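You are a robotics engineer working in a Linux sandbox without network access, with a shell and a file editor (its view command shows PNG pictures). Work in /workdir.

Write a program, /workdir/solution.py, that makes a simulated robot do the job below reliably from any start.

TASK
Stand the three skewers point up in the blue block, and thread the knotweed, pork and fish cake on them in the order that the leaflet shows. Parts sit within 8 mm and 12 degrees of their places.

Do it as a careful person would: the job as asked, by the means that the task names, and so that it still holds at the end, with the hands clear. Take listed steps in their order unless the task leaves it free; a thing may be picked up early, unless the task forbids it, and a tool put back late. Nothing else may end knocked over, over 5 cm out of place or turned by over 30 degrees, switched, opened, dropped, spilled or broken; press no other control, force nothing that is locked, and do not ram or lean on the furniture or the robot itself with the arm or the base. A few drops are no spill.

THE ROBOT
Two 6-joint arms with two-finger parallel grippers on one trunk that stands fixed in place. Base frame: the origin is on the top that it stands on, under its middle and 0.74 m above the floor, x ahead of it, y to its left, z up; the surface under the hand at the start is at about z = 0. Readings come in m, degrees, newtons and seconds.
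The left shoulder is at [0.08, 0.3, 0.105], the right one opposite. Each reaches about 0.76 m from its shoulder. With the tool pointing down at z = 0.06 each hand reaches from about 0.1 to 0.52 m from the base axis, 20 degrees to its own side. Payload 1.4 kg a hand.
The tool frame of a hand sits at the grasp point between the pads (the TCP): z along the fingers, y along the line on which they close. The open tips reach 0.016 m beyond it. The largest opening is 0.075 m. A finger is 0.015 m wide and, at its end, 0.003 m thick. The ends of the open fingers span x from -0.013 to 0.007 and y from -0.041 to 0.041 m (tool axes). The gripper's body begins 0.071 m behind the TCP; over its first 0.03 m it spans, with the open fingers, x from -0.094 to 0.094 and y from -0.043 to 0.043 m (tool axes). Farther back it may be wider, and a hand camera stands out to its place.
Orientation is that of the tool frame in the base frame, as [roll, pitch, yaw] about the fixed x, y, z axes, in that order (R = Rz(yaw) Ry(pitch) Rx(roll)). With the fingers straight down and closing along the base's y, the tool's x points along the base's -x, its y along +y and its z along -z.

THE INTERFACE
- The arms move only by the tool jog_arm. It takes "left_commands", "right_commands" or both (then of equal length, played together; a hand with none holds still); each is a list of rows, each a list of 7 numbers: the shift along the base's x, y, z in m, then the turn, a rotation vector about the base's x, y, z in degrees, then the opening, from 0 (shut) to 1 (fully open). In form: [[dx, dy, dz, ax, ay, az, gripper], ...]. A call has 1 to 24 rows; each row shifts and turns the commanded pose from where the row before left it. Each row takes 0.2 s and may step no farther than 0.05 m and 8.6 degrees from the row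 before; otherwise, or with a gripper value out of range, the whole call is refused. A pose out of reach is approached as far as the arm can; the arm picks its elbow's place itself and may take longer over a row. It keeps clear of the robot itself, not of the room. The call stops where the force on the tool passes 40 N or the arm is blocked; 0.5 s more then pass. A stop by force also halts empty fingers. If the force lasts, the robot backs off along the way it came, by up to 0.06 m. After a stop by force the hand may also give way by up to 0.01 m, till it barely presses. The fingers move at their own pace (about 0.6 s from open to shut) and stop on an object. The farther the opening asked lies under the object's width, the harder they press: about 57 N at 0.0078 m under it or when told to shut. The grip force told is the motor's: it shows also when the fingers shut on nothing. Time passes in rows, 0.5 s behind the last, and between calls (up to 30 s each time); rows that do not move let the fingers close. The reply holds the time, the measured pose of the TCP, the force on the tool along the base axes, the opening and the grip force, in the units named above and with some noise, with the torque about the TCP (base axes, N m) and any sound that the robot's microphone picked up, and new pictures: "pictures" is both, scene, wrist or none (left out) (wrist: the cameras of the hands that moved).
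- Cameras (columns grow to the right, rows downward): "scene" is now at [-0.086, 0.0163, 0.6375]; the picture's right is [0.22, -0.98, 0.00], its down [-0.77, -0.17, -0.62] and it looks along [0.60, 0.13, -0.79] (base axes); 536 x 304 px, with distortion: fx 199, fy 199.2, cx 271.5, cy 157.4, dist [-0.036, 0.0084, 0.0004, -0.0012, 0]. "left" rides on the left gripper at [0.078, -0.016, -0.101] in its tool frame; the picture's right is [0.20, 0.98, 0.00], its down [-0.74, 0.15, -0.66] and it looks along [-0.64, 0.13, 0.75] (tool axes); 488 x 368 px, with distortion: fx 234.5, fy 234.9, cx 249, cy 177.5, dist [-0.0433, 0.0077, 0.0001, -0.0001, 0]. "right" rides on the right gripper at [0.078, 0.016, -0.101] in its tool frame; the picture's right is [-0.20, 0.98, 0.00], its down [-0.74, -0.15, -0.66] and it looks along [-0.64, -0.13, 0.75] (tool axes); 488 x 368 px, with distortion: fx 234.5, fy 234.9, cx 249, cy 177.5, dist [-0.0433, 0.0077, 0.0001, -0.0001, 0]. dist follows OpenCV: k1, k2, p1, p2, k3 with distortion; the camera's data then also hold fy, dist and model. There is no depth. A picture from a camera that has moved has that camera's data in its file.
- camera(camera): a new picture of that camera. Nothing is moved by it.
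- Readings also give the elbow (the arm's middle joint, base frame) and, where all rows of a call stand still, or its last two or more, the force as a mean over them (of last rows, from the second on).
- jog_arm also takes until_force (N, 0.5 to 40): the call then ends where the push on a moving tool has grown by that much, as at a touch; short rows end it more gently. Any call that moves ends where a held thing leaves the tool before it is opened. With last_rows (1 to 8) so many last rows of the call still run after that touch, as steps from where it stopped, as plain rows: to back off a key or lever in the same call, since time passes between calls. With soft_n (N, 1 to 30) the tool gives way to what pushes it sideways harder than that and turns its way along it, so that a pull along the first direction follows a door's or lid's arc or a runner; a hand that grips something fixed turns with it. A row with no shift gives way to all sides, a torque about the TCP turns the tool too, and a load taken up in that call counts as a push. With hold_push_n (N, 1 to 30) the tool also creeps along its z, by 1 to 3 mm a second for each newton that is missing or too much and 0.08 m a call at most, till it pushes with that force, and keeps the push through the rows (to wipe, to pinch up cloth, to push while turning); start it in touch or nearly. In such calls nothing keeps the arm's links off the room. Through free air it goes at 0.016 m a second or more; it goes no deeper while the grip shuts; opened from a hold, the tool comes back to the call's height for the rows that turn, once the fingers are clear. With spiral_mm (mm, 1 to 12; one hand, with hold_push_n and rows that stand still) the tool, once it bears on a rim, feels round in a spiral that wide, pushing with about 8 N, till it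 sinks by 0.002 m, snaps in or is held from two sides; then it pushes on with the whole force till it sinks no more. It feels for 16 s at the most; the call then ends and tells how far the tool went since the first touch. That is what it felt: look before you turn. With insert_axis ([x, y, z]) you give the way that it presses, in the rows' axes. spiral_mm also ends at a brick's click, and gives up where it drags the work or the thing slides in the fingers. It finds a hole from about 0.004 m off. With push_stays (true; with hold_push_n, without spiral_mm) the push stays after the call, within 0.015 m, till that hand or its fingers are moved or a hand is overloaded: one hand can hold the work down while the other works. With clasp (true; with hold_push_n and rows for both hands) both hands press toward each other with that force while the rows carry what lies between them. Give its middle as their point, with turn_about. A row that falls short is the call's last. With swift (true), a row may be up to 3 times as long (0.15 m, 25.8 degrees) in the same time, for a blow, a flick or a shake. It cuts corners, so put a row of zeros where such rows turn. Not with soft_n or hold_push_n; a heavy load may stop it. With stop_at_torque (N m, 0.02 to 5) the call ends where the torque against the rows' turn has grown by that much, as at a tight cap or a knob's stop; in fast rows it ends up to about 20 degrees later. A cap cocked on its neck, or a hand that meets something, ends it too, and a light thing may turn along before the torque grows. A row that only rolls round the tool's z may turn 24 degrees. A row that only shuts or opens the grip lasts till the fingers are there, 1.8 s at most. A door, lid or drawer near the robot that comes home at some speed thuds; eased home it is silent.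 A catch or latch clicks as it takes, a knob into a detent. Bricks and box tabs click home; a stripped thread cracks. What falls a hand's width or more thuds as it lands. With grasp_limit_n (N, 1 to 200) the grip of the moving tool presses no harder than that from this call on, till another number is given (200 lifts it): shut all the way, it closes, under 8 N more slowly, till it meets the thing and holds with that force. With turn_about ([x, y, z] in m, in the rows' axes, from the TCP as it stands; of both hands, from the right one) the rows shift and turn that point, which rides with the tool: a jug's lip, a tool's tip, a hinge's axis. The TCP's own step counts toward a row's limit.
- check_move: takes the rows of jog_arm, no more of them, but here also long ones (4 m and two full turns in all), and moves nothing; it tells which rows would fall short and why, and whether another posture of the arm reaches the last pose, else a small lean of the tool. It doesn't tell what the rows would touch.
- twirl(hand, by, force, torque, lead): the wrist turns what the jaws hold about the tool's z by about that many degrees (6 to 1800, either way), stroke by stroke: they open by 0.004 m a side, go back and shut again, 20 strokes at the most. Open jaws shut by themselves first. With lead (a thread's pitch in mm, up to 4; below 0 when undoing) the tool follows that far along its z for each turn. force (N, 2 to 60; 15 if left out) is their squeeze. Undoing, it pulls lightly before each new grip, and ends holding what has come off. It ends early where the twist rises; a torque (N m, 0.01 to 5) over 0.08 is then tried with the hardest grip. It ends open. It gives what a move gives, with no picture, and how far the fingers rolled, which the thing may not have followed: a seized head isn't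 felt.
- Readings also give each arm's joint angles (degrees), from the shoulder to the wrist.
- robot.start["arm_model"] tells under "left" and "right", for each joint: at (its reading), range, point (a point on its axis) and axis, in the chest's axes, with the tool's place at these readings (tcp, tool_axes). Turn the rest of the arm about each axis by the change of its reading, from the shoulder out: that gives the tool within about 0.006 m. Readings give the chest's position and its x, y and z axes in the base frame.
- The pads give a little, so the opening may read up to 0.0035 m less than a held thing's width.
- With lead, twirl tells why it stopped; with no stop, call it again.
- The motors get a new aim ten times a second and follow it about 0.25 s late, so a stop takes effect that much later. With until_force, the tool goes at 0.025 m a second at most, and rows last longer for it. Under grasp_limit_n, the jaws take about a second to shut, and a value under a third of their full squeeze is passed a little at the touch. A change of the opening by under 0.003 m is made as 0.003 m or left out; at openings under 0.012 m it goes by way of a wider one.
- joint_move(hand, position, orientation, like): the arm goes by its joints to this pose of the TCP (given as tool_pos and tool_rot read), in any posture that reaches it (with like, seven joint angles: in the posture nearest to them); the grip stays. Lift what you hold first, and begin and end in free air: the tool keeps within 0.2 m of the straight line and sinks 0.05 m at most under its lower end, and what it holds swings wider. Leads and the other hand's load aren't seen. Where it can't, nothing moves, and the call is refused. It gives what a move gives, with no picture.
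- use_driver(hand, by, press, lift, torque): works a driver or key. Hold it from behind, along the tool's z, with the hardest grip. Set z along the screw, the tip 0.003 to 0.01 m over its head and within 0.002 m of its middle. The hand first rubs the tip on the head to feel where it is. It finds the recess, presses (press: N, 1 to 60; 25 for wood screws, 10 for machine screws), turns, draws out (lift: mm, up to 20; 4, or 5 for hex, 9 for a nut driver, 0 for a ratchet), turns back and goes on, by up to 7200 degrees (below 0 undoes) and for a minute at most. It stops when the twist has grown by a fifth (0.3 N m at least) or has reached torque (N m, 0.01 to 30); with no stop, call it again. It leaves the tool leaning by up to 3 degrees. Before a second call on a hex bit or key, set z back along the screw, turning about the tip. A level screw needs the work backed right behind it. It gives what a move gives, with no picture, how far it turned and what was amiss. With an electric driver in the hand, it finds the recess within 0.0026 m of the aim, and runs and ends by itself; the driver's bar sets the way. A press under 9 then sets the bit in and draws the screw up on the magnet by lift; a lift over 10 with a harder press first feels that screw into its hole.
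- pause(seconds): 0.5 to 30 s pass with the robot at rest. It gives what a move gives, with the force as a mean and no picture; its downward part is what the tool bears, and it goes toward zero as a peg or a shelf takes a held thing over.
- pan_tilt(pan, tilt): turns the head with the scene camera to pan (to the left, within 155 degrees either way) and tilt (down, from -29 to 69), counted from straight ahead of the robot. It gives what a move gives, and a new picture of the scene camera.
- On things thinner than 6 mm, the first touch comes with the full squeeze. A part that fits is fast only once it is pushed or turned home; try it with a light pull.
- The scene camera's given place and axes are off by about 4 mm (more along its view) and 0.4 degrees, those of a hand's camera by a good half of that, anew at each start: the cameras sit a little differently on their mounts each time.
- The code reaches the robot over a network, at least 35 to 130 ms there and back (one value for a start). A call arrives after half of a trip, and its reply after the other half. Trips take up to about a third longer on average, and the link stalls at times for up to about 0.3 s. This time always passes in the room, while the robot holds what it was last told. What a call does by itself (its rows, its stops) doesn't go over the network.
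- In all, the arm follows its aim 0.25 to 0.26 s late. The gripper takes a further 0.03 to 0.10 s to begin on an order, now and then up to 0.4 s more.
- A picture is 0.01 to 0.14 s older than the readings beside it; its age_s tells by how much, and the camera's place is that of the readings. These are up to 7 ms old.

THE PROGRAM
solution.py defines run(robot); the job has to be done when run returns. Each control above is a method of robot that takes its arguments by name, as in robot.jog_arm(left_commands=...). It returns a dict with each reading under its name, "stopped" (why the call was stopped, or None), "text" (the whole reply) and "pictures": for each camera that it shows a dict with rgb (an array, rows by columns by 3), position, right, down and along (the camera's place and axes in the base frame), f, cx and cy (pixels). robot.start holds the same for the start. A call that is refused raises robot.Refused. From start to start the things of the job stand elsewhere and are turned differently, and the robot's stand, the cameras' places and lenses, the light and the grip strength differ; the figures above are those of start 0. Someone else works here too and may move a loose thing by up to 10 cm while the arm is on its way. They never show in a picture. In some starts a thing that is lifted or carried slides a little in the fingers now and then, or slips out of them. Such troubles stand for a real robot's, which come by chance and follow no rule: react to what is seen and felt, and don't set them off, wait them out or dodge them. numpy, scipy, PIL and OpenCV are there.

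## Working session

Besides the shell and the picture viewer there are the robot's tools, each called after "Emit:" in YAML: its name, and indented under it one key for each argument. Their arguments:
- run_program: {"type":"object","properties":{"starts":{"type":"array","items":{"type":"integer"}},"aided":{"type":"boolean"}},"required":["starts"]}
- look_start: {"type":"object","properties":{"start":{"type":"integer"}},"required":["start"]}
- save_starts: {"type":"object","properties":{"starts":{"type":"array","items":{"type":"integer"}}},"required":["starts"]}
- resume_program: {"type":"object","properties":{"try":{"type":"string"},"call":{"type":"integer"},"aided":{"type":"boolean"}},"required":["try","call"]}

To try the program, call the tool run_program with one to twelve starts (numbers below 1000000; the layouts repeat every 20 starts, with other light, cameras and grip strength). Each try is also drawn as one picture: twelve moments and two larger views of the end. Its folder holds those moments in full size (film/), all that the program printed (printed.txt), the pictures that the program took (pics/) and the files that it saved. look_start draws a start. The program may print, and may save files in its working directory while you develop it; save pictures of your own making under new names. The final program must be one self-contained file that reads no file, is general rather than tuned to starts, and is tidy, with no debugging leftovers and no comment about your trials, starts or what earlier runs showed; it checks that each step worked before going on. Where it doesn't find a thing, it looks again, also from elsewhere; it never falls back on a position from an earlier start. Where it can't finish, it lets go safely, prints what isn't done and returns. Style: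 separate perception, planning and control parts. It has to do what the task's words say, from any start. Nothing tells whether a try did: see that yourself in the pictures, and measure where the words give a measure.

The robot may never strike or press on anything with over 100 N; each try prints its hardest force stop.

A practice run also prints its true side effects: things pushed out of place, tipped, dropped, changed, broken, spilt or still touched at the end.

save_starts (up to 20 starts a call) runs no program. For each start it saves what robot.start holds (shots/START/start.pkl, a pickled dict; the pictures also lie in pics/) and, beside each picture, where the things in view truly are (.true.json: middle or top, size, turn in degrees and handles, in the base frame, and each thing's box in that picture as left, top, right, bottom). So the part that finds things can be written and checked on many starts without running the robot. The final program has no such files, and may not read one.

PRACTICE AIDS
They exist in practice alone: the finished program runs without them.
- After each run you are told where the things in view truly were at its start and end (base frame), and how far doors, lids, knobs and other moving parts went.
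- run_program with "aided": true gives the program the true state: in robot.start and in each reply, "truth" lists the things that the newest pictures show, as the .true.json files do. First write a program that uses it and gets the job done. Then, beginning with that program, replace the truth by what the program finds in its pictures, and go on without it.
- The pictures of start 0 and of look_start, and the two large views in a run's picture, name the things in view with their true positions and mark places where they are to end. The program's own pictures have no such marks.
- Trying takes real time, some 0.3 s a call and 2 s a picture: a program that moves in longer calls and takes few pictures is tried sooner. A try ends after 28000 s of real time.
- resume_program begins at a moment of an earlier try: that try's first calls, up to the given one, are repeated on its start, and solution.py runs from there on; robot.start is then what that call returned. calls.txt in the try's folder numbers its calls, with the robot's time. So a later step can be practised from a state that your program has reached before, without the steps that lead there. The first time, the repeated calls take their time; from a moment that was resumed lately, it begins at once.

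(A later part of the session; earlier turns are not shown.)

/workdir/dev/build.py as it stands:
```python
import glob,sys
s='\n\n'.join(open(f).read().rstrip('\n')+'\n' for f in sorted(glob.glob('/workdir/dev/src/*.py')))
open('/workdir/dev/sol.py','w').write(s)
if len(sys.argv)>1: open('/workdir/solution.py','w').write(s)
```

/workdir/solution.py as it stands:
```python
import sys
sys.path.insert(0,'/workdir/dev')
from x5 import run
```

```bash
cd /workdir; cat dev/wrap.py; cat tmp/stub.py
```

```text
"""Development wrapper: logs calls, fits and steps."""
import sys,pickle,time,traceback,os,gzip
sys.path.insert(0,'/workdir/dev')
import sol
from sol import *
np.set_printoptions(precision=1,suppress=True,linewidth=200)
class Rec:
    def __init__(s,robot): s.robot=robot;s.start=robot.start;s.Refused=robot.Refused;s.log=[];s.t=0
    def __getattr__(s,n):
        def f(**a):
            t=time.time();r=getattr(s.robot,n)(**a);s.t+=time.time()-t;s.log.append((n,a,r))
            if r.get('stopped'): note('STOP',r['stopped'])
            for l in r.get('text','').split('\n'):
                if 'out of reach' in l or 'sound' in l or 'heard' in l: note('TEXT',l[:200])
            return r
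        return f
F=None;REC=None;JOB=None;FITS=[]
def note(*a):
    print(f'[{len(REC.log)}]',*a,file=F,flush=True)
def mm(T): return np.r_[T[:3,3]*1000]
def hook(cls,name,after=None,before=None):
    old=getattr(cls,name,None)
    if old is None: return
    def f(*a,**k):
        if before: before(*a,**k)
        r=old(*a,**k)
        if after: after(r,*a,**k)
        return r
    setattr(cls,name,f)
def keep(tag,pics,solid,pose,m):
    FITS.append((len(REC.log),tag,[(p.camera,np.clip(p.rgb,0,255).astype(np.uint8),p.pose,p.focus,p.centre,p.cover.astype(np.float16)) for p in pics],solid,pose,m))
def tl(T): return 'tilt %.0f az %.0f'%(np.degrees(np.arccos(-T[2,2])),np.degrees(heading(-T[:3,0])))
def held_after(m,w,pics,hand):
    t=w.held(hand);P=w.pose(t);B=inverse(w.carrier('block'))@P;keep('held',pics,t.kind,P,m)
    note('  held',t.kind,'m %.2f'%m,'tool',mm(t.local),'ang %.1f'%np.degrees(np.arctan2(t.local[0,2],-t.local[2,2])),'block',mm(B),'lean',np.degrees(B[:2,2]),'spin %.1f'%np.degrees(wrap(heading(B[:3,0]),np.pi)) if t.kind=='skewer' else '','F',hand.read('wrist_force'),'op',hand.opening,hand.read('grasp_force'))
def standing_after(m,w,pics,sk):
    keep('stand',pics,'skewer',w.pose(sk),m);note('  stand m %.2f'%m,'tip',apply(sk.local,[0,0,.15])*1000)
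def rings(w): return ' '.join(f'{t.kind[0]}{"S" if abs(t.local[2,2])>.7 else "L"}{t.local[0,3]*1000:.0f},{t.local[1,3]*1000:.0f}:{t.match*100:.0f}' for t in w.loose(*RING_SIZE))
LAST=[None]
def install():
    hook(World,'note_held',held_after);hook(World,'note_standing',standing_after)
    of=sol.fit
    def fit(*a,**k):
        LAST[0]=of(*a,**k);return LAST[0]
    sol.fit=fit
    hook(World,'note_threaded',lambda r,w,pics,st,least:(keep('stack',pics,st.wanted[len(st.rings)-bool(r)],*LAST[0]),note('  stack',r,'m %.2f'%LAST[0][1],mm(inverse(w.carrier('block'))@LAST[0][0]))))
    hook(World,'note_lying',lambda r,w,pics,sk:(keep('lying',pics,'skewer',sk.local,LAST[0][1]),note('  lying',r,mm(sk.local),sk.local[:3,2]*100)))
    hook(World,'holder_match',lambda r,w,p:note('  holder m %.2f'%r))
    hook(Job,'scan_trays',lambda r,j:note('  rings',rings(j.world)))
    hook(Job,'find_skewer',before=lambda j:note('FIND SKEWER'))
    hook(Job,'put_back',before=lambda j,h:note('PUT BACK'))
    hook(Job,'holds_next_ring',before=lambda j,h:note('INSPECT'))
    hook(World,'read_card',lambda r,w,p:note('card',r and [''.join(k[0] for k in s) for s in r]))
    hook(Survey,'add',lambda r,s,p,h:r and note('  astray',p.camera,r))
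    hook(Job,'approach',before=lambda j,p:note('PICK',p.hand.side,p.thing.kind,mm(j.world.pose(p.thing)),tl(j.world.pose(p.thing)@p.grasp),'rating %.4f'%p.rating,'open',round(p.opening,3),'m %.2f'%p.thing.match))
    hook(Hand,'grip',lambda r,h,k:note('  grasped',h.opening,h.read('grasp_force')))
    hook(Job,'bring',lambda r,j,h,poses,pts:note('  watcher',mm(j.world.other(h).pose),tl(j.world.other(h).pose),'dist %.0f'%(1000*length(apply(j.world.other(h).pose,j.world.other(h).lens[:3,3])-pts.mean(0))),'worker',tl(poses[0]),'down to %.0f'%(poses[-1][2,3]*1000)))
    hook(Job,'take_stock',before=lambda j:note('TAKE STOCK'))
    hook(Hand,'feel_for_hole',before=lambda h:note('  SPIRAL'))
    hook(Job,'__init__',lambda r,j,robot:globals().update(JOB=j))
    def pr(*a): note('PRINT',*a);print(f'[{len(REC.log)}]',*a)
    sol.print=pr
def run(robot):
    global F,REC
    F=open('notes.txt','w');REC=Rec(robot);install();t=time.time();c=time.process_time()
    try: sol.run(REC)
    except Exception: traceback.print_exc(file=F);print(traceback.format_exc()[-700:])
    finally:
        print('wall %.0f sim %.0f cpu %.0f calls %d pics %d'%(time.time()-t,REC.t,time.process_time()-c,len(REC.log),sum(len(r.get('pictures',())) for _,_,r in REC.log)))
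        pickle.dump((REC.start,REC.log),open('log.pkl','wb'));pickle.dump(FITS,open('fits.pkl','wb'));F.close()
import sys
sys.path.insert(0,'/workdir/dev')
from wrap import run
```

```bash
cd /workdir; python3 dev/build.py; cat dev/src/40_hand.py dev/src/50_job.py
```

```text
# =========================================================================================
# Control
# =========================================================================================

# The opening to ask for and the greatest force: food is squeezed just enough to carry it
GRIPS = {"skewer": (0, 200), "knotweed": (0, 7), "pork": (0.022, 200), "fish cake": (0, 4)}


class Link:
    """The robot's calls, and the latest of each reading."""

    def __init__(self, robot):
        self.robot, self.readings = robot, dict(robot.start)

    def call(self, name, **arguments):
        try:
            reply = getattr(self.robot, name)(**arguments)
        except self.robot.Refused as refusal:
            raise Setback(f"the robot refused a call: {refusal}") from refusal
        self.readings.update(reply)
        return reply


class Hand:
    """Moves one arm. Poses given to it are true ones, as far as its model knows them."""

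    def __init__(self, link, side):
        self.link, self.side = link, side
        self.model = ArmModel(Chain(link.readings["arm_model"][side], link.readings["chest position"]))
        self.sight = Picture(side, link.readings["pictures"][side])
        self.sight.hide_behind(carried(self.reading, hand_spheres(side, FULL_OPENING)))
        self.lens = inverse(self.reading) @ self.sight.given
        self.jaws, self.play, self.resting = FULL_OPENING, np.zeros(6), False
        self.margin, self.shunned = WIDE_MARGIN, []

    def read(self, name):
        return self.link.readings[f"{self.side}_{name}"]

    @property
    def reading(self):
        rotation = Rotation.from_euler("xyz", self.read("tool_rot"), degrees=True)
        return frame(rotation.as_matrix(), self.read("tool_pos"))

    @property
    def q(self):
        """The joint angles, from the tool's pose where that agrees: it is read more finely."""
        coarse = np.radians(self.read("joint angles"))[Chain.JOINTS]
        fine = self.model.chain.backward(self.reading)
        return fine if abs(fine - coarse).max() < 3 * DEG else coarse

    @property
    def pose(self):
        return self.model.forward(self.q, self.play)[0]

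    @property
    def opening(self):
        return self.read("opening")

    def send(self, twists, passed=(), **options):
        """Plays rows of twists; gives why the arm stopped early, or None."""
        start, stopped, short = self.q, None, False
        rows = [[*map(float, twist[3:]), *map(float, np.degrees(twist[:3])),
                 float(np.clip(self.jaws / FULL_OPENING, 0, 1))] for twist in twists]
        while rows and not stopped and not short:
            reply = self.link.call("jog_arm", **{f"{self.side}_commands": rows[:24]}, **options)
            stopped, short, rows = reply["stopped"], "out of reach" in reply["text"], rows[24:]
        end = self.q
        self.play = np.clip(self.play + (end - start) / (0.1 * DEG), -1, 1)
        for posture in passed:
            self.play = np.where(abs(end - posture) > 0.6 * DEG, np.sign(end - posture), self.play)
        return stopped

    def follow(self, postures, pace, **options):
        """Moves on through postures, by about pace metres a row, easing off toward the end."""
        self.resting = False
        postures = np.vstack([self.q, postures])
        dense = np.vstack([np.linspace(a, b, int(abs(b - a).max() / (2 * DEG)) + 2)
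                           for a, b in zip(postures, postures[1:])])
        poses = self.model.chain.forward(dense)[0]
        twists = np.array([twist_between(a, b) for a, b in zip(poses, poses[1:])])
        effort = np.r_[0, np.cumsum(np.maximum(length(twists[:, 3:]), 0.22 * length(twists[:, :3])))]
        steps = np.r_[np.ones(int(effort[-1] / pace)), 0.7, 0.3]
        marks = np.r_[0, np.cumsum(steps)] / steps.sum() * effort[-1]
        passed = np.stack([np.interp(marks, effort, angles) for angles in dense.T], -1)
        poses = self.model.chain.forward(passed)[0]
        return self.send([twist_between(a, b) for a, b in zip(poses, poses[1:])], passed, **options)

    def slide(self, goal, pace=0.01, **options):
        """Moves straight to a pose; gives why the arm stopped early, or None."""
        postures = self.model.backward(straight(self.pose, goal, 0.01)[1:], self.play)
        if not np.isfinite(postures).all():
            raise Setback("a pose is out of the arm's reach")
        return self.follow(postures, pace, **options)

    def settle(self, goal, point=(0, 0, 0), within=0.0007, tries=4):
        """Corrects the arm until a point, in tool axes, is where the goal pose has it."""
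        for _ in range(tries):
            if length(apply(goal, point) - apply(self.pose, point)) < within:
                break
            self.slide(goal)

    @contextlib.contextmanager
    def returning_to(self, pose):
        """However the work in a tight place ends, the hand goes straight back out of it."""
        try:
            yield
        finally:
            self.slide(pose, 0.007)
            self.settle(pose, within=0.005, tries=2)

    def set_jaws(self, opening, **options):
        self.jaws = opening
        self.send(np.zeros((2, 6)), **options)

    def grip(self, kind):
        opening, force = GRIPS[kind]
        self.set_jaws(opening, grasp_limit_n=force)

    def has_hold(self, kind):
        if kind == "skewer":
            return 0.001 < self.opening < 2 * SKEWER_RADIUS + 0.003
        return self.read("grasp_force") > 0.8 and self.opening < 2 * RING_SIZE[kind][0] + 0.002

    def feel_for_hole(self):
        self.send(np.zeros((4, 6)), hold_push_n=4, spiral_mm=3, insert_axis=[0, 0, -1])

class Job:
    """The steps of the job. Each checks its result and raises Setback if that is wrong."""

    ATTEMPTS = 8

    def __init__(self, robot):
        self.link = Link(robot)
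        self.hands = {side: Hand(self.link, side) for side in SIDES}
        self.world = World(self.hands)
        self.scene, self.trays_checked, self.lost_at = None, False, np.zeros(3)

    # Travelling

    def travel(self, hand, pose):
        """Takes an arm to a pose by a free route, and checks that it has got there."""
        goal = hand.model.backward(pose)
        try:
            for _ in range(2):
                route = transit_space(self.world, hand).route(hand.q, goal, hand.margin)
                stopped = hand.follow(route, 0.025)
                if stopped:
                    raise Setback(f"the {hand.side} arm has stopped: {stopped}")
                if span(hand.q, goal) < 0.015:
                    return
            raise Setback(f"the {hand.side} arm does not get to its goal")
        except Setback:
            hand.shunned.append(np.nan_to_num(goal))
            raise

    def take_post(self, hand, plan, *arguments):
        """Travels to the pose that a plan gives, and plans anew if the arm cannot get there."""
        for _ in range(2):
            with contextlib.suppress(Setback):
                return self.travel(hand, plan(self.world, hand, *arguments))
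            self.check_grip(hand)
        return self.travel(hand, plan(self.world, hand, *arguments))

    def rest(self, *hands):
        for hand in sorted(hands, key=lambda hand: -hand.pose[2, 3]):
            if not hand.resting:
                self.take_post(hand, plan_rest)
                hand.resting = True

    def advance(self, hand, poses):
        """Travels to the first of some poses, with the other arm clear of all of them."""
        other = self.world.other(hand)
        if is_in_the_way(other, hand, poses):
            self.rest(other)
        self.travel(hand, poses[0])

    # Looking

    def shoot(self, hand):
        reply = self.link.call("camera", camera=hand.side)
        return self.world.picture(hand.side, reply["pictures"][hand.side])

    def look(self, hand, touching=False):
        """A picture that has been taken into the survey. An arm that touches is bent by that."""
        picture = self.shoot(hand)
        picture.jitter = JITTER * (8 if touching else 1)
        astray = self.world.track(picture)
        self.world.survey.settle()
        if astray:
            raise Setback(f"the {astray[0]} is not where it was")
        return picture

    def aim(self, hand, plan, *arguments):
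        """Takes an empty hand's camera to a viewpoint, the fingers wide out of its sight."""
        if hand.jaws < FULL_OPENING:
            hand.set_jaws(FULL_OPENING)
        self.take_post(hand, plan, *arguments)

    def view(self, points, distance, direction, earlier=(), side=None):
        """A picture of some points, from another place than the earlier ones."""
        eye = points.mean(0) - distance * unit(direction)
        hand = self.hands[side or ("left" if eye[1] > 0 else "right")]
        self.rest(self.world.other(hand))
        self.aim(hand, plan_view, points, distance, direction, [picture.eye for picture in earlier])
        return self.look(hand)

    def view_from_both_sides(self, points, across):
        """Two pictures that look down at a slant, with and against a level direction."""
        first = self.view(points, 0.24, across - 0.7 * UP)
        return [first, self.view(points, 0.24, -across - 0.7 * UP, [first])]

    def sweep(self):
        """Pictures of the whole table, twice over, beginning where a thing was last lost."""
        spots = np.stack(grid([0.15, 0.33], np.linspace(-0.5, 0.5, 7), [0]), -1)
        spots = spots[np.argsort(length(spots - self.lost_at))]
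        for direction, spot in itertools.product(((0.25, 0, -1), (-0.3, 0.5, -1)), spots):
            with contextlib.suppress(Setback):
                yield self.view(spot + disc(0.09), 0.27, direction)

    # Taking stock

    def overview(self):
        """Finds the large things with the head's camera; tells whether a box had moved."""
        world = self.world
        for pan, tilt in ((0, 55), (20, 50), (-20, 60)):
            reply = self.link.call("pan_tilt", pan=pan, tilt=tilt)
            self.scene = world.picture("scene", reply["pictures"]["scene"])
            with contextlib.suppress(Setback):
                world.find_card(self.scene)
                moved = [world.find_box(self.scene, kind) for kind in BOXES]
                world.track(self.scene)
                return any(moved)
        raise Setback("the leaflet, the block and the holder are not all in sight")

    def calibrate(self, hand, count):
        """Looks at block and holder from postures that differ much, to learn the arm's errors."""
        self.rest(self.world.other(hand))
        used, misfits = [], 0
        while len(used) < count:
            self.aim(hand, plan_novel_view, used)
            if self.world.track(self.shoot(hand)):
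                hand.shunned.append(hand.q)
                misfits += 1
            else:
                used.append(hand.q)
            if misfits > 1:
                raise Setback("the block or the holder is not where it was")
            if len(used) > 1:
                hand.margin = MARGIN

    def read_order(self):
        world, pictures = self.world, []
        for side in SIDES[::-1] * 2:
            facing = -(world.card @ CARD_FACE)[:3, 2]
            pictures.append(self.view(drawn_rings(world.card), 0.25, facing, pictures, side))
            order = world.read_card(pictures[-1])
            if order:
                runs_left = world.carrier("block")[1, 0] > 0
                world.stacks = [Stack(wanted) for wanted in (order[::-1] if runs_left else order)]
                return
        raise Setback("the leaflet could not be read")

    def scan_trays(self):
        """Finds the trays, and the rings in and around them."""
        world = self.world
        for kind in HEAP_KINDS:
            known = [place_of(world.trays[kind])] if kind in world.trays else []
            middle = world.trays[kind][:3, 3] if known else find_heap(self.scene, kind)
            pictures = []
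            for shift in (0.02, -0.02):
                pictures.append(self.view(middle + disc(0.07) + (shift, 0, 0), 0.27, (0.25, 0, -1)))
                world.note_rings(pictures[-1])
                near = [ring.local[:3, 3] for ring in world.loose(*RING_SIZE)
                        if length(ring.local[:3, 3] - middle) < 0.13]
                middle = np.mean(near, 0) if len(near) > 2 else middle
            world.trays[kind] = find_tray(pictures, known + [(*middle[:2], np.pi / 2)])
        self.trays_checked = True

    def take_stock(self):
        """After a setback: draws the arms back and finds again what may have moved."""
        self.trays_checked = False
        for hand in self.hands.values():
            self.check_grip(hand)
        self.rest(*self.hands.values())
        if self.overview():
            for hand in self.hands.values():
                if not self.world.held(hand):
                    self.calibrate(hand, 1)

    # Taking and carrying

    def holding(self):
        return next((hand for hand in self.hands.values() if self.world.held(hand)), None)

    def strike_off(self, thing):
        """Takes a thing out of the books until it is seen again."""
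        self.lost_at = self.world.pose(thing)[:3, 3]
        self.world.things.remove(thing)

    def check_grip(self, hand):
        thing = self.world.held(hand)
        if thing and not hand.has_hold(thing.kind):
            self.strike_off(thing)

    def insist_on_grip(self, hand):
        self.check_grip(hand)
        if not self.world.held(hand):
            raise Setback("the fingers have lost their load")

    def approach(self, pick):
        """Brings the open hand over a thing and looks at it."""
        goal = self.world.pose(pick.thing) @ pick.grasp
        pick.hand.set_jaws(pick.opening)
        self.advance(pick.hand, np.array([shifted(goal, UP * pick.lift), goal]))
        return self.look(pick.hand)

    @contextlib.contextmanager
    def grasping(self, pick, goal):
        """Goes down and grips a thing; lifts it afterward."""
        hand, thing = pick.hand, pick.thing
        hand.settle(shifted(goal, UP * (pick.lift - 0.012)))
        with hand.returning_to(shifted(goal, UP * pick.lift)):
            hand.slide(goal, 0.008)
            hand.settle(goal, PAD, 0.001, 2)
            if length(apply(hand.pose, PAD) - apply(goal, PAD)) > 0.0045:
                raise Setback(f"the fingers do not get down to the {thing.kind}")
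            hand.grip(thing.kind)
            if not hand.has_hold(thing.kind):
                hand.set_jaws(pick.opening)
                self.strike_off(thing)
                raise Setback(f"the fingers have missed the {thing.kind}")
            thing.seat = seated(thing.kind, inverse(hand.pose) @ self.world.pose(thing))
            thing.on, thing.local, thing.source = hand.side, thing.seat, hand.pose
            yield
        self.insist_on_grip(hand)

    def put_back(self, hand):
        """Sets a ring down in a tray, or a skewer where it was taken."""
        thing = self.world.held(hand)
        goal = thing.source if thing.kind == "skewer" else plan_set_down(self.world, hand)
        above = shifted(goal, UP * RING_LIFT)
        self.advance(hand, np.array([above, goal]))
        hand.settle(shifted(goal, 0.015 * UP))
        with hand.returning_to(above):
            hand.slide(shifted(goal, 0.001 * UP), 0.005, until_force=8)
            hand.set_jaws(hand.opening + RING_RELEASE)
            self.strike_off(thing)

    def bring(self, hand, poses, points):
        """Carries a thing to the first of some poses, and posts the other hand to watch there."""
        self.advance(hand, poses)
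        self.aim(self.world.other(hand), plan_watch, poses[1:], points)

    def look_at_work(self, hand, touching=False):
        """Sees with both cameras how a thing sits in the fingers; gives the pictures."""
        self.insist_on_grip(hand)
        thing = self.world.held(hand)
        pictures, seat = [self.look(hand, touching), self.look(self.world.other(hand))], thing.seat
        if self.world.note_held(pictures, hand) < POOR_MATCH:
            raise Setback(f"the {thing.kind} is not to be seen in the fingers")
        if length(twist_between(seat, thing.seat)[:3]) > 10 * DEG:
            raise Setback(f"the {thing.kind} has turned in the fingers")
        return pictures

    # The skewers

    def find_skewer(self):
        """Looks for a missing skewer in the slots, and then all over the table."""
        world = self.world
        for box in filter(world.free_slots, BOXES):
            corners = np.stack(grid([-0.06, 0.06], [0], [0.04, 0.15]), -1)
            pose = world.carrier(box)
            pictures = self.view_from_both_sides(apply(pose, corners), pose[:3, 1])
            if any(world.note_planted(pictures, box, in_slot(box, slot)[0])
                   for slot in world.free_slots(box)):
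                return
        for picture in self.sweep():
            skewer = world.lying_skewer(picture)
            if skewer:
                ends = apply(skewer.local, skewer.extent()[0])
                across = np.cross(skewer.local[:3, 2], UP)
                if world.note_lying([picture, *self.view_from_both_sides(ends, across)], skewer):
                    return
        raise Setback("a skewer is missing")

    def fetch_skewer(self):
        world = self.world
        pick = plan_skewer_pick(world)
        hand, skewer, picture = pick.hand, pick.thing, self.approach(pick)
        home = upright(skewer) if skewer.on == "holder" else None
        if home is not None and world.note_standing([picture], skewer) < GOOD_MATCH:
            self.strike_off(skewer)
            raise Setback("a skewer is not where it was")
        with self.grasping(pick, world.pose(skewer) @ pick.grasp):
            if home is not None:
                self.draw_out(hand, home)
        return hand

    def draw_out(self, hand, home):
        """Rights a gripped skewer in its slot, and draws it out without the holder."""
        world, skewer = self.world, self.world.held(hand)
        righted = world.carrier("holder") @ home @ inverse(skewer.seat)
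        hand.slide(shifted(righted, 0.003 * UP))
        before = world.holder_match(self.shoot(hand))
        hand.slide(shifted(righted, 0.026 * UP), 0.004)
        risen = world.holder_match(self.shoot(hand)) < 0.55 * before
        world.survey.loosen("holder", [0.002, 0.002, 1.5 * DEG])
        if risen:
            hand.slide(righted, 0.003)
            hand.set_jaws(SKEWER_OPENING)
            skewer.on, skewer.local = "holder", home
            raise Setback("the holder comes up with the skewer")

    def plant(self, hand, plan):
        """Stands the held skewer in a slot."""
        world, skewer = self.world, self.world.held(hand)
        full = BOX_SIZE[plan.box][2] - SLOT_FLOOR[plan.box]

        def mouth():
            return shifted(world.carrier(plan.box) @ plan.local, UP * full)

        def tool_at(height):
            return shifted(mouth(), UP * height) @ inverse(skewer.local)

        def foot():
            return apply(inverse(mouth()), world.pose(skewer)[:3, 3])

        def align():
            for height in (0.008, 0.004, 0.004, 0.004, 0.004):
                self.look_at_work(hand)
                if length(foot()[:2]) < 0.0007 and foot()[2] < 0.006:
                    break
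                hand.settle(tool_at(height), skewer.local[:3, 3], 0.0004)

        def depth_reached():
            world.survey.loosen(plan.box, [0.0005, 0.0005, 0.3 * DEG])
            self.look_at_work(hand, touching=True)
            return -foot()[2]

        def sink():
            depth = -foot()[2]
            for stage in STAGES(full):
                if depth < stage - 0.003:
                    hand.slide(shifted(hand.pose, UP * (depth - stage)), 0.003)
                    depth = depth_reached()
                if depth < stage - 0.007:
                    break
            if depth < CAUGHT and length(foot()[:2]) < 0.0018:
                hand.feel_for_hole()
                depth = depth_reached()
            return depth

        self.bring(hand, np.array([tool_at(height) for height in (0.025, 0.01, -full)]),
                   apply(mouth(), np.outer([0.002, 0.015, 0.03, 0.06], UP)))
        for _ in range(6):
            align()
            with hand.returning_to(tool_at(0.012)):
                if sink() >= CAUGHT:
                    hand.set_jaws(SKEWER_OPENING)
                    self.strike_off(skewer)
                    break
        else:
            raise Setback("the skewer does not go into its slot")
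        hand.slide(shifted(hand.pose, UP * (plan.local[2, 3] + OVER_POINT - hand.pose[2, 3])))
        pictures = [self.look(eye) for eye in self.hands.values()]
        if not world.note_planted(pictures, plan.box, plan.local):
            raise Setback("the skewer does not stand in its slot")

    def stand_skewer(self):
        world = self.world
        if world.lacks_skewer() and not self.holding():
            self.find_skewer()
        if world.free_slots("block"):
            hand = self.holding() or self.fetch_skewer()
            plan = self.plan_or_put_back(hand, plan_planting, BOXES)
            self.plant(hand, plan)
            if plan.box != "block":
                raise Setback("the skewer needs another grip")

    def plan_or_put_back(self, hand, plan, *arguments):
        try:
            return plan(self.world, hand, *arguments)
        except Setback:
            self.put_back(hand)
            raise

    # The rings

    def find_ring(self, kind):
        """Makes sure that a loose ring of a kind is known, if need be by a search."""
        if not self.trays_checked:
            self.scan_trays()
        pictures = self.sweep()
        while not self.world.supply(kind):
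            picture = next(pictures, None)
            if picture is None:
                raise Setback(f"a piece of {kind} is missing")
            self.world.note_rings(picture)

    def fetch_ring(self, stack, kind):
        world = self.world
        self.find_ring(kind)
        for _ in range(4):
            pick = plan_ring_pick(world, stack, kind)
            ring, planned = pick.thing, pick.thing.local
            world.note_rings(self.approach(pick))
            if ring not in world.loose(kind):
                break
            goal = adjust_ring_pick(world, pick, planned)
            if goal is not None:
                with self.grasping(pick, goal):
                    return pick.hand
        raise Setback(f"the {kind} is not as it was")

    def holds_next_ring(self, stack):
        """Takes a close look whether a ring that was let go or lost is on its stack."""
        points = apply(self.world.pose(stack.skewer), disc(0.015) + UP * (stack.top() + 0.011))
        pictures = self.view_from_both_sides(points, self.world.carrier("block")[:3, 1])
        stack.unsure = False
        return self.world.note_threaded(pictures, stack, 0.4)

    def thread_ring(self, stack):
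        world, kind = self.world, stack.wanted[len(stack.rings)]
        if stack.unsure and not self.holding() and self.holds_next_ring(stack):
            return
        hand = self.holding() or self.fetch_ring(stack, kind)
        ring, radius = world.held(hand), RING_SIZE[kind][0]
        way = self.plan_or_put_back(hand, plan_held_threading, stack)

        def tool_at(local, above=0.0):
            held = frame(ring.seat[:3, :3], ring.local[:3, 3])
            return shifted(world.pose(stack.skewer) @ local @ inverse(held), UP * above)

        def middle():
            return apply(inverse(world.pose(stack.skewer)), world.pose(ring)[:3, 3])

        points = np.vstack([way.over[:3, 3] + disc(radius)[::2] - 0.008 * UP,
                            np.outer(SKEWER_LENGTH - np.array([0, 0.005, 0.015, 0.025]), UP)])
        stack.unsure = True
        self.bring(hand, np.array([tool_at(way.over, 0.012), tool_at(way.over), tool_at(way.down)]),
                   apply(world.pose(stack.skewer), points))
        hand.slide(tool_at(way.over))
        for allowed in (0.0013, 0.0013, 0.0015, 0.0018, 0.0022, 0.0025):
            if world.note_standing(self.look_at_work(hand), stack.skewer) < POOR_MATCH:
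                raise Setback("the skewer is not to be seen")
            if length(middle()[:2]) < allowed:
                break
            hand.settle(tool_at(way.over), ring.local[:3, 3])
        else:
            raise Setback(f"the {kind} does not come to rest over the point")
        with hand.returning_to(tool_at(way.over, 0.012)):
            hand.slide(tool_at(way.down), 0.004)
            self.look_at_work(hand)
            if length(middle()[:2]) > 0.007 or middle()[2] > SKEWER_LENGTH - 0.005:
                raise Setback(f"the {kind} has missed the point")
            hand.set_jaws(2 * radius + RING_RELEASE)
            self.strike_off(ring)
        pictures = [self.look(eye) for eye in self.hands.values()]
        if not world.note_threaded(pictures, stack, 0.4) and not self.holds_next_ring(stack):
            raise Setback(f"the {kind} is not on its stack")

    # The whole job

    def attempt(self, step, *arguments):
        """Tries a step until it works, each time with other postures than those that failed."""
        for hand in self.hands.values():
            hand.shunned.clear()
        for attempt in range(self.ATTEMPTS):
            try:
                if attempt:
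                    self.take_stock()
                return step(*arguments)
            except Setback as setback:
                print(f"Setback: {setback}.")
                for hand in self.hands.values():
                    hand.shunned += [] if hand.resting else [hand.q]
        raise Setback("a step has failed too often")

    def carry_out(self):
        world, hands = self.world, self.hands.values()
        self.overview()
        world.things = [Thing("skewer", "holder", in_slot("holder", i)[0]) for i in range(SKEWERS)]
        self.attempt(self.take_stock)
        for hand in hands:
            self.attempt(self.calibrate, hand, 6)
        self.attempt(self.read_order)
        self.attempt(self.scan_trays)
        while world.free_slots("block"):
            self.attempt(self.stand_skewer)
        for _, stack in itertools.product(range(LAYERS), world.stacks):
            self.attempt(self.thread_ring, stack)
        self.attempt(self.rest, *hands)

    def give_up(self):
        """Sets down what is held, draws back and tells what is left to do."""
        world, hand = self.world, self.holding()
        with contextlib.suppress(Setback):
            if hand and world.held(hand).kind == "skewer":
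                self.plant(hand, plan_planting(world, hand, ["holder"]))
        with contextlib.suppress(Setback):
            if self.holding():
                self.put_back(hand)
        with contextlib.suppress(Setback):
            if world.things:
                self.rest(*self.hands.values())
        missing = [kind for stack in world.stacks for kind in stack.wanted[len(stack.rings):]]
        print(f"Not done: {len(world.free_slots('block'))} skewers are not in the block; not threaded:",
              ", ".join(missing) if world.stacks else "all")


def run(robot):
    job = Job(robot)
    try:
        job.carry_out()
        print("Done.")
    except Setback as setback:
        print(f"Giving up: {setback}.")
        job.give_up()
```

Emit:
run_program:
  starts: [13,15,19,3]
  aided: true

```text
start 13: the program ran to its end; ended at 537 s after 385 calls; force stops 0; side effects: ks pork1 broken; ks pork2 broken; picture: runs/015_start13/film.png
truly, at the start (base frame, m): blue skewer block middle [0.322, -0.018, 0.02], turned 90.0 degrees; bamboo skewer middle [0.267, 0.151, 0.081], turned -91.0 degrees; bamboo skewer middle [0.317, 0.151, 0.081], turned -91.0 degrees; bamboo skewer middle [0.367, 0.151, 0.081], turned -91.0 degrees; pork roll middle [0.262, -0.208, 0.012], turned -89.0 degrees; knotweed ring middle [0.278, 0.367, 0.013], turned -90.0 degrees; pork roll middle [0.3, -0.253, 0.012], turned -104.0 degrees; knotweed ring middle [0.267, 0.284, 0.01], turned -52.0 degrees; knotweed ring middle [0.307, 0.266, 0.01], turned -128.0 degrees; fish cake ring middle [0.326, -0.206, 0.012], turned -89.0 degrees; knotweed ring middle [0.342, 0.367, 0.013], turned -90.0 degrees; pork roll middle [0.295, -0.319, 0.012], turned -108.0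 degrees; fish cake ring middle [0.352, -0.245, 0.012], turned -34.0 degrees; knotweed ring middle [0.342, 0.315, 0.013], turned -90.0 degrees; fish cake ring middle [0.346, -0.315, 0.012], turned -118.0 degrees; knotweed ring middle [0.351, 0.264, 0.01], turned 91.0 degrees
truly, at the end (base frame, m): blue skewer block middle [0.322, -0.018, 0.02], turned 90.0 degrees; bamboo skewer middle [0.322, -0.08, 0.084], turned -90.0 degrees; bamboo skewer middle [0.324, -0.018, 0.084], turned -90.0 degrees; bamboo skewer middle [0.323, 0.044, 0.084], turned -89.0 degrees; pork roll middle [0.265, -0.207, 0.012], turned -87.0 degrees; knotweed ring middle [0.278, 0.367, 0.013], turned -90.0 degrees; pork roll middle [0.303, -0.248, 0.012], turned -100.0 degrees; knotweed ring middle [0.267, 0.284, 0.01], turned -52.0 degrees; knotweed ring middle [0.307, 0.266, 0.01], turned -128.0 degrees; fish cake ring middle [0.326, -0.206, 0.012], turned -89.0 degrees; knotweed ring middle [0.342, 0.367, 0.013], turned -90.0 degrees; pork roll middle [0.292, -0.317, 0.011], turned -115.0 degrees; fish cake ring middle [0.352, -0.245, 0.012], turned -34.0 degrees; knotweed ring middle [0.342, 0.315, 0.013], turned -90.0 degrees; fish cake ring middle [0.346, -0.315, 0.012], turned -118.0 degrees; knotweed ring middle [0.351, 0.264, 0.01], turned 91.0 degrees
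pork y -204 ask 23 23.2/1.3>23.2/1.6 22.3/4.5!>22.3/3.7 21.9/4.4!>21.9/4.3 23.0/2.0!>23.0/2.1
pork y -247 ask 22 20.0/8.0!>21.4/0.0 21.4/0.0>21.4/0.0 21.9/1.4>21.9/0.8 22.1/1.7>22.3/2.5
pork y -316 ask 21 20.5/0.1!>20.5/0.1 21.4/0.0>21.4/0.1 20.7/0.8>20.7/0.2 20.7/0.4>20.7/0.1
[385] Done.
wall 953 sim 883 cpu 71 calls 385 pics 86

start 15: the program ran to its end; ended at 542 s after 403 calls; force stops 0; side effects: none; picture: runs/015_start15/film.png
truly, at the start (base frame, m): blue skewer block middle [0.211, 0.13, 0.02], turned 171.0 degrees; bamboo skewer middle [0.202, 0.273, 0.081], turned -92.0 degrees; bamboo skewer middle [0.252, 0.272, 0.081], turned -92.0 degrees; bamboo skewer middle [0.302, 0.27, 0.081], turned -92.0 degrees; pork roll middle [0.228, -0.098, 0.012], turned -90.0 degrees; pork roll middle [0.228, -0.15, 0.012], turned -90.0 degrees; knotweed ring middle [0.228, 0.363, 0.013], turned -90.0 degrees; fish cake ring middle [0.292, -0.098, 0.012], turned -90.0 degrees; knotweed ring middle [0.292, 0.467, 0.013], turned -90.0 degrees; pork roll middle [0.228, -0.202, 0.012], turned -90.0 degrees; fish cake ring middle [0.292, -0.15, 0.012], turned -90.0 degrees; fish cake ring middle [0.292, -0.202, 0.012], turned -90.0 degrees; knotweed ring middle [0.265, 0.359, 0.01], turned -168.0 degrees; skewer holder middle [0.254, 0.272, 0.013], turned -92.0 degrees; knotweed ring tray middle [0.26, 0.415, 0.009], turned -90.0 degrees; skewer leaflet middle [0.5, 0.091, 0.133], turned -90.0 degrees
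truly, at the end (base frame, m): blue skewer block middle [0.211, 0.13, 0.02], turned 171.0 degrees; bamboo skewer middle [0.211, 0.13, 0.084], turned 172.0 degrees; bamboo skewer middle [0.15, 0.14, 0.084], turned 171.0 degrees; bamboo skewer middle [0.272, 0.118, 0.084], turned 169.0 degrees; pork roll middle [0.231, -0.097, 0.012], turned -101.0 degrees; knotweed ring middle [0.228, 0.467, 0.013], turned -90.0 degrees; pork roll middle [0.233, -0.148, 0.012], turned -84.0 degrees; knotweed ring middle [0.224, 0.428, 0.01], turned -159.0 degrees; knotweed ring middle [0.228, 0.363, 0.013], turned -90.0 degrees; fish cake ring middle [0.292, -0.098, 0.012], turned -90.0 degrees; knotweed ring middle [0.292, 0.467, 0.013], turned -90.0 degrees; pork roll middle [0.234, -0.201, 0.012], turned -97.0 degrees; fish cake ring middle [0.292, -0.15, 0.012], turned -90.0 degrees; knotweed ring middle [0.268, 0.432, 0.01], turned 141.0 degrees; fish cake ring middle [0.292, -0.202, 0.012], turned -90.0 degrees; knotweed ring middle [0.265, 0.359, 0.01], turned -168.0 degrees
pork y -96 ask 23 23.6/2.5>23.6/2.7 22.0/2.6!>21.8/3.4 23.4/3.0>23.4/2.8 22.2/3.4>22.2/3.1
pork y -148 ask 22 21.6/5.0!>21.6/5.0 22.0/2.8!>22.0/3.0 21.4/5.4!>21.6/6.3 21.2/4.1>21.2/3.8
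pork y -200 ask 21 20.8/4.4!>20.8/4.8 21.6/5.5>21.6/5.2 21.8/6.9>21.8/6.4 21.6/3.9>21.6/3.9
[403] Done.
wall 971 sim 901 cpu 71 calls 403 pics 90

start 19: the program ran to its end; ended at 486 s after 357 calls; force stops 0; side effects: none; picture: runs/015_start19/film.png
truly, at the start (base frame, m): blue skewer block middle [0.269, 0.021, 0.02], turned -163.0 degrees; bamboo skewer middle [0.253, 0.22, 0.081], turned -90.0 degrees; bamboo skewer middle [0.303, 0.22, 0.081], turned -90.0 degrees; bamboo skewer middle [0.353, 0.22, 0.081], turned -90.0 degrees; pork roll middle [0.278, -0.148, 0.012], turned -90.0 degrees; knotweed ring middle [0.278, 0.417, 0.013], turned -90.0 degrees; pork roll middle [0.294, -0.194, 0.012], turned -161.0 degrees; knotweed ring middle [0.311, 0.356, 0.01], turned -65.0 degrees; knotweed ring middle [0.272, 0.324, 0.01], turned -4.0 degrees; fish cake ring middle [0.342, -0.148, 0.012], turned -90.0 degrees; knotweed ring middle [0.342, 0.417, 0.013], turned -90.0 degrees; pork roll middle [0.278, -0.252, 0.012], turned -90.0 degrees; fish cake ring middle [0.342, -0.2, 0.012], turned -90.0 degrees; knotweed ring middle [0.36, 0.348, 0.01], turned -74.0 degrees; fish cake ring middle [0.342, -0.252, 0.012], turned -90.0 degrees; knotweed ring middle [0.342, 0.313, 0.013], turned -90.0 degrees
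truly, at the end (base frame, m): blue skewer block middle [0.269, 0.021, 0.02], turned -163.0 degrees; bamboo skewer middle [0.21, 0.003, 0.084], turned -162.0 degrees; bamboo skewer middle [0.27, 0.021, 0.084], turned -161.0 degrees; bamboo skewer middle [0.328, 0.039, 0.084], turned -165.0 degrees; pork roll middle [0.284, -0.141, 0.012], turned -85.0 degrees; knotweed ring middle [0.278, 0.417, 0.013], turned -90.0 degrees; pork roll middle [0.3, -0.19, 0.012], turned -161.0 degrees; knotweed ring middle [0.311, 0.356, 0.01], turned -65.0 degrees; knotweed ring middle [0.272, 0.324, 0.01], turned -4.0 degrees; fish cake ring middle [0.342, -0.148, 0.012], turned -90.0 degrees; knotweed ring middle [0.342, 0.417, 0.013], turned -90.0 degrees; pork roll middle [0.285, -0.248, 0.012], turned -76.0 degrees; fish cake ring middle [0.342, -0.2, 0.012], turned -90.0 degrees; knotweed ring middle [0.36, 0.348, 0.01], turned -74.0 degrees; fish cake ring middle [0.342, -0.252, 0.012], turned -90.0 degrees; knotweed ring middle [0.342, 0.313, 0.013], turned -90.0 degrees
pork y -145 ask 23 23.5/3.0>23.5/2.7 22.3/5.5!>22.3/5.5 22.0/3.3!>21.7/2.8 23.2/3.3>23.2/2.7
pork y -196 ask 22 21.2/5.3!>21.2/5.6 21.2/3.5!>21.2/3.4 21.5/4.7!>21.5/4.8 22.3/4.4>22.3/4.2
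pork y -253 ask 21 20.9/4.4!>20.9/4.0 21.5/3.9>21.5/2.9 21.5/6.2>21.5/5.1 20.0/8.8!>20.0/8.7
[357] Done.
wall 811 sim 754 cpu 57 calls 357 pics 74

start 3: the program ran to its end; ended at 435 s after 335 calls; force stops 0; side effects: none; picture: runs/015_start3/film.png
truly, at the start (base frame, m): blue skewer block middle [0.261, 0.009, 0.02], turned -14.0 degrees; bamboo skewer middle [0.236, 0.212, 0.081], turned -93.0 degrees; bamboo skewer middle [0.286, 0.209, 0.081], turned -93.0 degrees; bamboo skewer middle [0.336, 0.207, 0.081], turned -93.0 degrees; pork roll middle [0.228, -0.148, 0.012], turned -90.0 degrees; pork roll middle [0.228, -0.2, 0.012], turned -90.0 degrees; knotweed ring middle [0.228, 0.365, 0.013], turned -90.0 degrees; knotweed ring middle [0.228, 0.313, 0.013], turned -90.0 degrees; fish cake ring middle [0.292, -0.148, 0.012], turned -90.0 degrees; knotweed ring middle [0.292, 0.417, 0.013], turned -90.0 degrees; pork roll middle [0.228, -0.252, 0.012], turned -90.0 degrees; fish cake ring middle [0.292, -0.2, 0.012], turned -90.0 degrees; knotweed ring middle [0.292, 0.365, 0.013], turned -90.0 degrees; fish cake ring middle [0.267, -0.251, 0.012], turned 89.0 degrees; knotweed ring middle [0.314, 0.313, 0.01], turned 83.0 degrees; skewer holder middle [0.289, 0.209, 0.013], turned -93.0 degrees
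truly, at the end (base frame, m): blue skewer block middle [0.261, 0.009, 0.02], turned -14.0 degrees; bamboo skewer middle [0.32, -0.008, 0.084], turned 166.0 degrees; bamboo skewer middle [0.201, 0.024, 0.084], turned 169.0 degrees; bamboo skewer middle [0.261, 0.009, 0.084], turned 165.0 degrees; pork roll middle [0.236, -0.142, 0.012], turned -78.0 degrees; knotweed ring middle [0.228, 0.417, 0.013], turned -90.0 degrees; pork roll middle [0.233, -0.201, 0.012], turned -61.0 degrees; knotweed ring middle [0.228, 0.365, 0.013], turned -90.0 degrees; knotweed ring middle [0.228, 0.313, 0.013], turned -90.0 degrees; fish cake ring middle [0.292, -0.148, 0.012], turned -90.0 degrees; knotweed ring middle [0.292, 0.417, 0.013], turned -90.0 degrees; pork roll middle [0.232, -0.248, 0.012], turned -86.0 degrees; fish cake ring middle [0.292, -0.2, 0.012], turned -90.0 degrees; knotweed ring middle [0.292, 0.365, 0.013], turned -90.0 degrees; fish cake ring middle [0.267, -0.251, 0.012], turned 89.0 degrees; knotweed ring middle [0.314, 0.313, 0.01], turned 83.0 degrees
pork y -141 ask 23 23.8/4.9>23.8/4.1 23.1/2.5!>23.1/2.1 22.1/5.4!>22.1/4.6 23.5/1.7>23.5/1.2
pork y -198 ask 22 21.4/4.0!>21.1/4.4 20.7/4.3>20.7/4.7 22.4/3.1>22.4/3.1 22.4/3.7>22.4/4.5
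pork y -246 ask 21 20.1/6.5!>20.1/6.8 21.8/4.1>21.8/4.5 21.8/5.8>21.8/6.2 21.8/5.0>21.8/4.2
[335] Done.
wall 746 sim 692 cpu 55 calls 335 pics 72
```

```bash
cd /workdir; grep -h STOP runs/015_start*/notes.txt | sed 's/^\[[0-9]*\]//' | cut -c1-150 | sort | uniq -c; cat dev/grips.py; python3 - <<'E'
import sys;sys.path.insert(0,'dev')
import pickle,numpy as np
st,log=pickle.load(open('runs/015_start13/log.pkl','rb'))
n=0
for i,(name,a,r) in enumerate(log):
    if name=='jog_arm' and 'right_commands' in a:
        g=a['right_commands'][-1][-1]*75
        if g<31 and not np.any(np.array(a['right_commands'])[:,:6]) and g>5:
            print(i,'ask %.1f'%g,'op %.1f'%(r['right_opening']*1000),r['right_grasp_force'],r['stopped'],r['time_s'],'dt %.2f'%(r['time_s']-log[i-1][2].get('time_s',0)), r['right_wrist_force'])
            if r['stopped'] and n<2: print(r['text']);n+=1
E
```

```text
      1  STOP stopped in row 1 (right hand): the held thing left the tool; the commanded pose is now the measured one
     20  STOP stopped in row 2 (right hand): the held thing left the tool; the commanded pose is now the measured one
      1  STOP stopped in row 4 (left hand): it sank and bears again, or is held from two sides; the commanded pose is now the measured one
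import sys,pickle,glob,numpy as np
def calls(run):
    d=glob.glob(f'/workdir/runs/{run}*')[0];return pickle.load(open(d+'/log.pkl','rb'))
if __name__=='__main__':
  for run in sys.argv[1:]:
    st,log=calls(run);print('==',run)
    for i,(n,a,r) in enumerate(log):
        if a.get('grasp_limit_n',200)<200:
            s='left' if 'left_commands' in a else 'right';g=a[s+'_commands'][0][6]
            prev=next(r2 for n2,a2,r2 in log[i-1::-1] if s+'_opening' in r2)
            seq=[]
            for n2,a2,r2 in log[i:]:
                if s+'_commands' in a2 and abs(a2[s+'_commands'][0][6]-g)>1e-6: break
                if s+'_opening' in r2: seq.append('%.1f/%.1f'%(r2[s+'_opening']*1000,r2[s+'_grasp_force']))
            print(i+1,s[0],'ask %.1f'%(g*75),'from %.1f'%(prev[s+'_opening']*1000),'dt %.1f'%(r['time_s']-prev['time_s']),' '.join(seq[:5]),'..',seq[-1])
83 ask 23.0 op 23.2 1.3 None 114.4 dt 1.30 [0.6, 0.7, 1.0]
93 ask 30.0 op 30.4 0.1 None 129.2 dt 1.00 [-0.1, 0.2, 0.4]
94 ask 23.0 op 22.3 4.5 stopped in row 2 (right hand): the held thing left the tool; the commanded pose is now the measured one 130.2 dt 1.00 [0.9, -0.7, 0.3]
time_s: 130.2
left_tool_pos: [0.2838, 0.3896, 0.2094]
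left_tool_rot: [178.7, 20.8, -160.4]
left_wrist_force: [-0.3, -0.7, -0.4]
left_mean force: [-0.16, -0.29, -0.3]
left_ft_torque: [-0.03, -0.04, 0.04]
left_opening: 0.075
left_grasp_force: 0.0
left_joint angles: [-21.0, -13.1, 0.0, 96.6, 75.7, 90.8, -1.4]
left_elbow: [0.023, 0.2861, 0.3622]
right_tool_pos: [0.2622, -0.2123, 0.021]
right_tool_rot: [179.4, 29.5, -95.9]
right_wrist_force: [0.9, -0.7, 0.3]
right_mean force: [0.11, -0.45, -0.21]
right_ft_torque: [0.03, 0.0, 0.0]
right_opening: 0.0223
right_grasp_force: 4.5
right_joint angles: [12.5, -12.8, 0.0, 140.4, 42.9, 61.9, -69.4]
right_elbow: [0.0231, -0.308, 0.362]
right joints allow a turn about the tool's z of: [210.0, -40.0]
chest position: [0.0001, -0.0001, 0.1047]
chest axes: [[1.0, 0.0, 0.0], [0.0, 1.0, 0.0], [0.0, 0.0, 1.0]]
head pan, tilt: [0.0, 54.9]
stopped in row 2 (right hand): the held thing left the tool; the commanded pose is now the measured one
105 ask 23.0 op 21.9 4.4 stopped in row 2 (right hand): the held thing left the tool; the commanded pose is now the measured one 146.5 dt 1.20 [0.7, 0.1, -0.3]
time_s: 146.5
left_tool_pos: [0.2838, 0.3896, 0.2094]
left_tool_rot: [178.7, 20.8, -160.4]
left_wrist_force: [0.9, -0.1, -0.2]
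left_mean force: [0.11, 0.32, 0.14]
left_ft_torque: [0.03, -0.02, 0.01]
left_opening: 0.075
left_grasp_force: 0.1
left_joint angles: [-21.1, -13.1, 0.0, 96.6, 75.7, 90.8, -1.4]
left_elbow: [0.023, 0.2861, 0.3622]
right_tool_pos: [0.2631, -0.2125, 0.021]
right_tool_rot: [179.5, 29.9, -78.0]
right_wrist_force: [0.7, 0.1, -0.3]
right_mean force: [0.85, -0.19, 0.57]
right_ft_torque: [-0.03, 0.07, 0.0]
right_opening: 0.0219
right_grasp_force: 4.4
right_joint angles: [11.6, -6.4, 0.0, 135.1, 52.1, 60.2, -90.7]
right_elbow: [0.051, -0.3018, 0.3672]
right joints allow a turn about the tool's z of: [230.0, -20.0]
chest position: [0.0001, -0.0001, 0.1047]
chest axes: [[1.0, 0.0, 0.0], [0.0, 1.0, 0.0], [0.0, 0.0, 1.0]]
head pan, tilt: [0.0, 54.9]
stopped in row 2 (right hand): the held thing left the tool; the commanded pose is now the measured one
116 ask 30.0 op 29.9 0.0 None 163.2 dt 1.50 [0.1, -0.3, 0.6]
117 ask 23.0 op 23.0 2.0 stopped in row 2 (right hand): the held thing left the tool; the commanded pose is now the measured one 164.3 dt 1.10 [-0.5, -0.1, 0.2]
129 ask 22.0 op 20.0 8.0 stopped in row 2 (right hand): the held thing left the tool; the commanded pose is now the measured one 181.5 dt 1.20 [-0.9, 0.0, 1.8]
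141 ask 30.0 op 29.4 0.0 None 198.6 dt 1.20 [-0.3, 0.3, 0.3]
142 ask 22.0 op 21.4 0.0 None 199.7 dt 1.10 [0.9, -0.1, 0.2]
154 ask 22.0 op 21.9 1.4 None 217.5 dt 1.30 [0.7, 0.0, -0.2]
166 ask 30.0 op 29.9 0.1 None 234.7 dt 1.30 [0.3, 0.4, 0.2]
167 ask 22.0 op 22.1 1.7 None 235.9 dt 1.20 [-0.8, 0.3, -0.3]
177 ask 21.0 op 20.5 0.1 stopped in row 2 (right hand): the held thing left the tool; the commanded pose is now the measured one 251.3 dt 1.50 [1.5, 0.0, 0.9]
187 ask 30.0 op 30.6 0.2 None 266.8 dt 1.20 [-0.4, -0.6, 0.3]
188 ask 21.0 op 21.4 0.0 None 268.1 dt 1.30 [-1.0, 0.6, 0.3]
198 ask 21.0 op 20.7 0.8 None 283.8 dt 1.30 [0.8, -0.7, 1.1]
208 ask 30.0 op 29.7 0.0 None 299.4 dt 1.30 [0.7, -0.5, -0.4]
209 ask 21.0 op 20.7 0.4 None 300.6 dt 1.20 [0.0, 0.3, 0.2]
```

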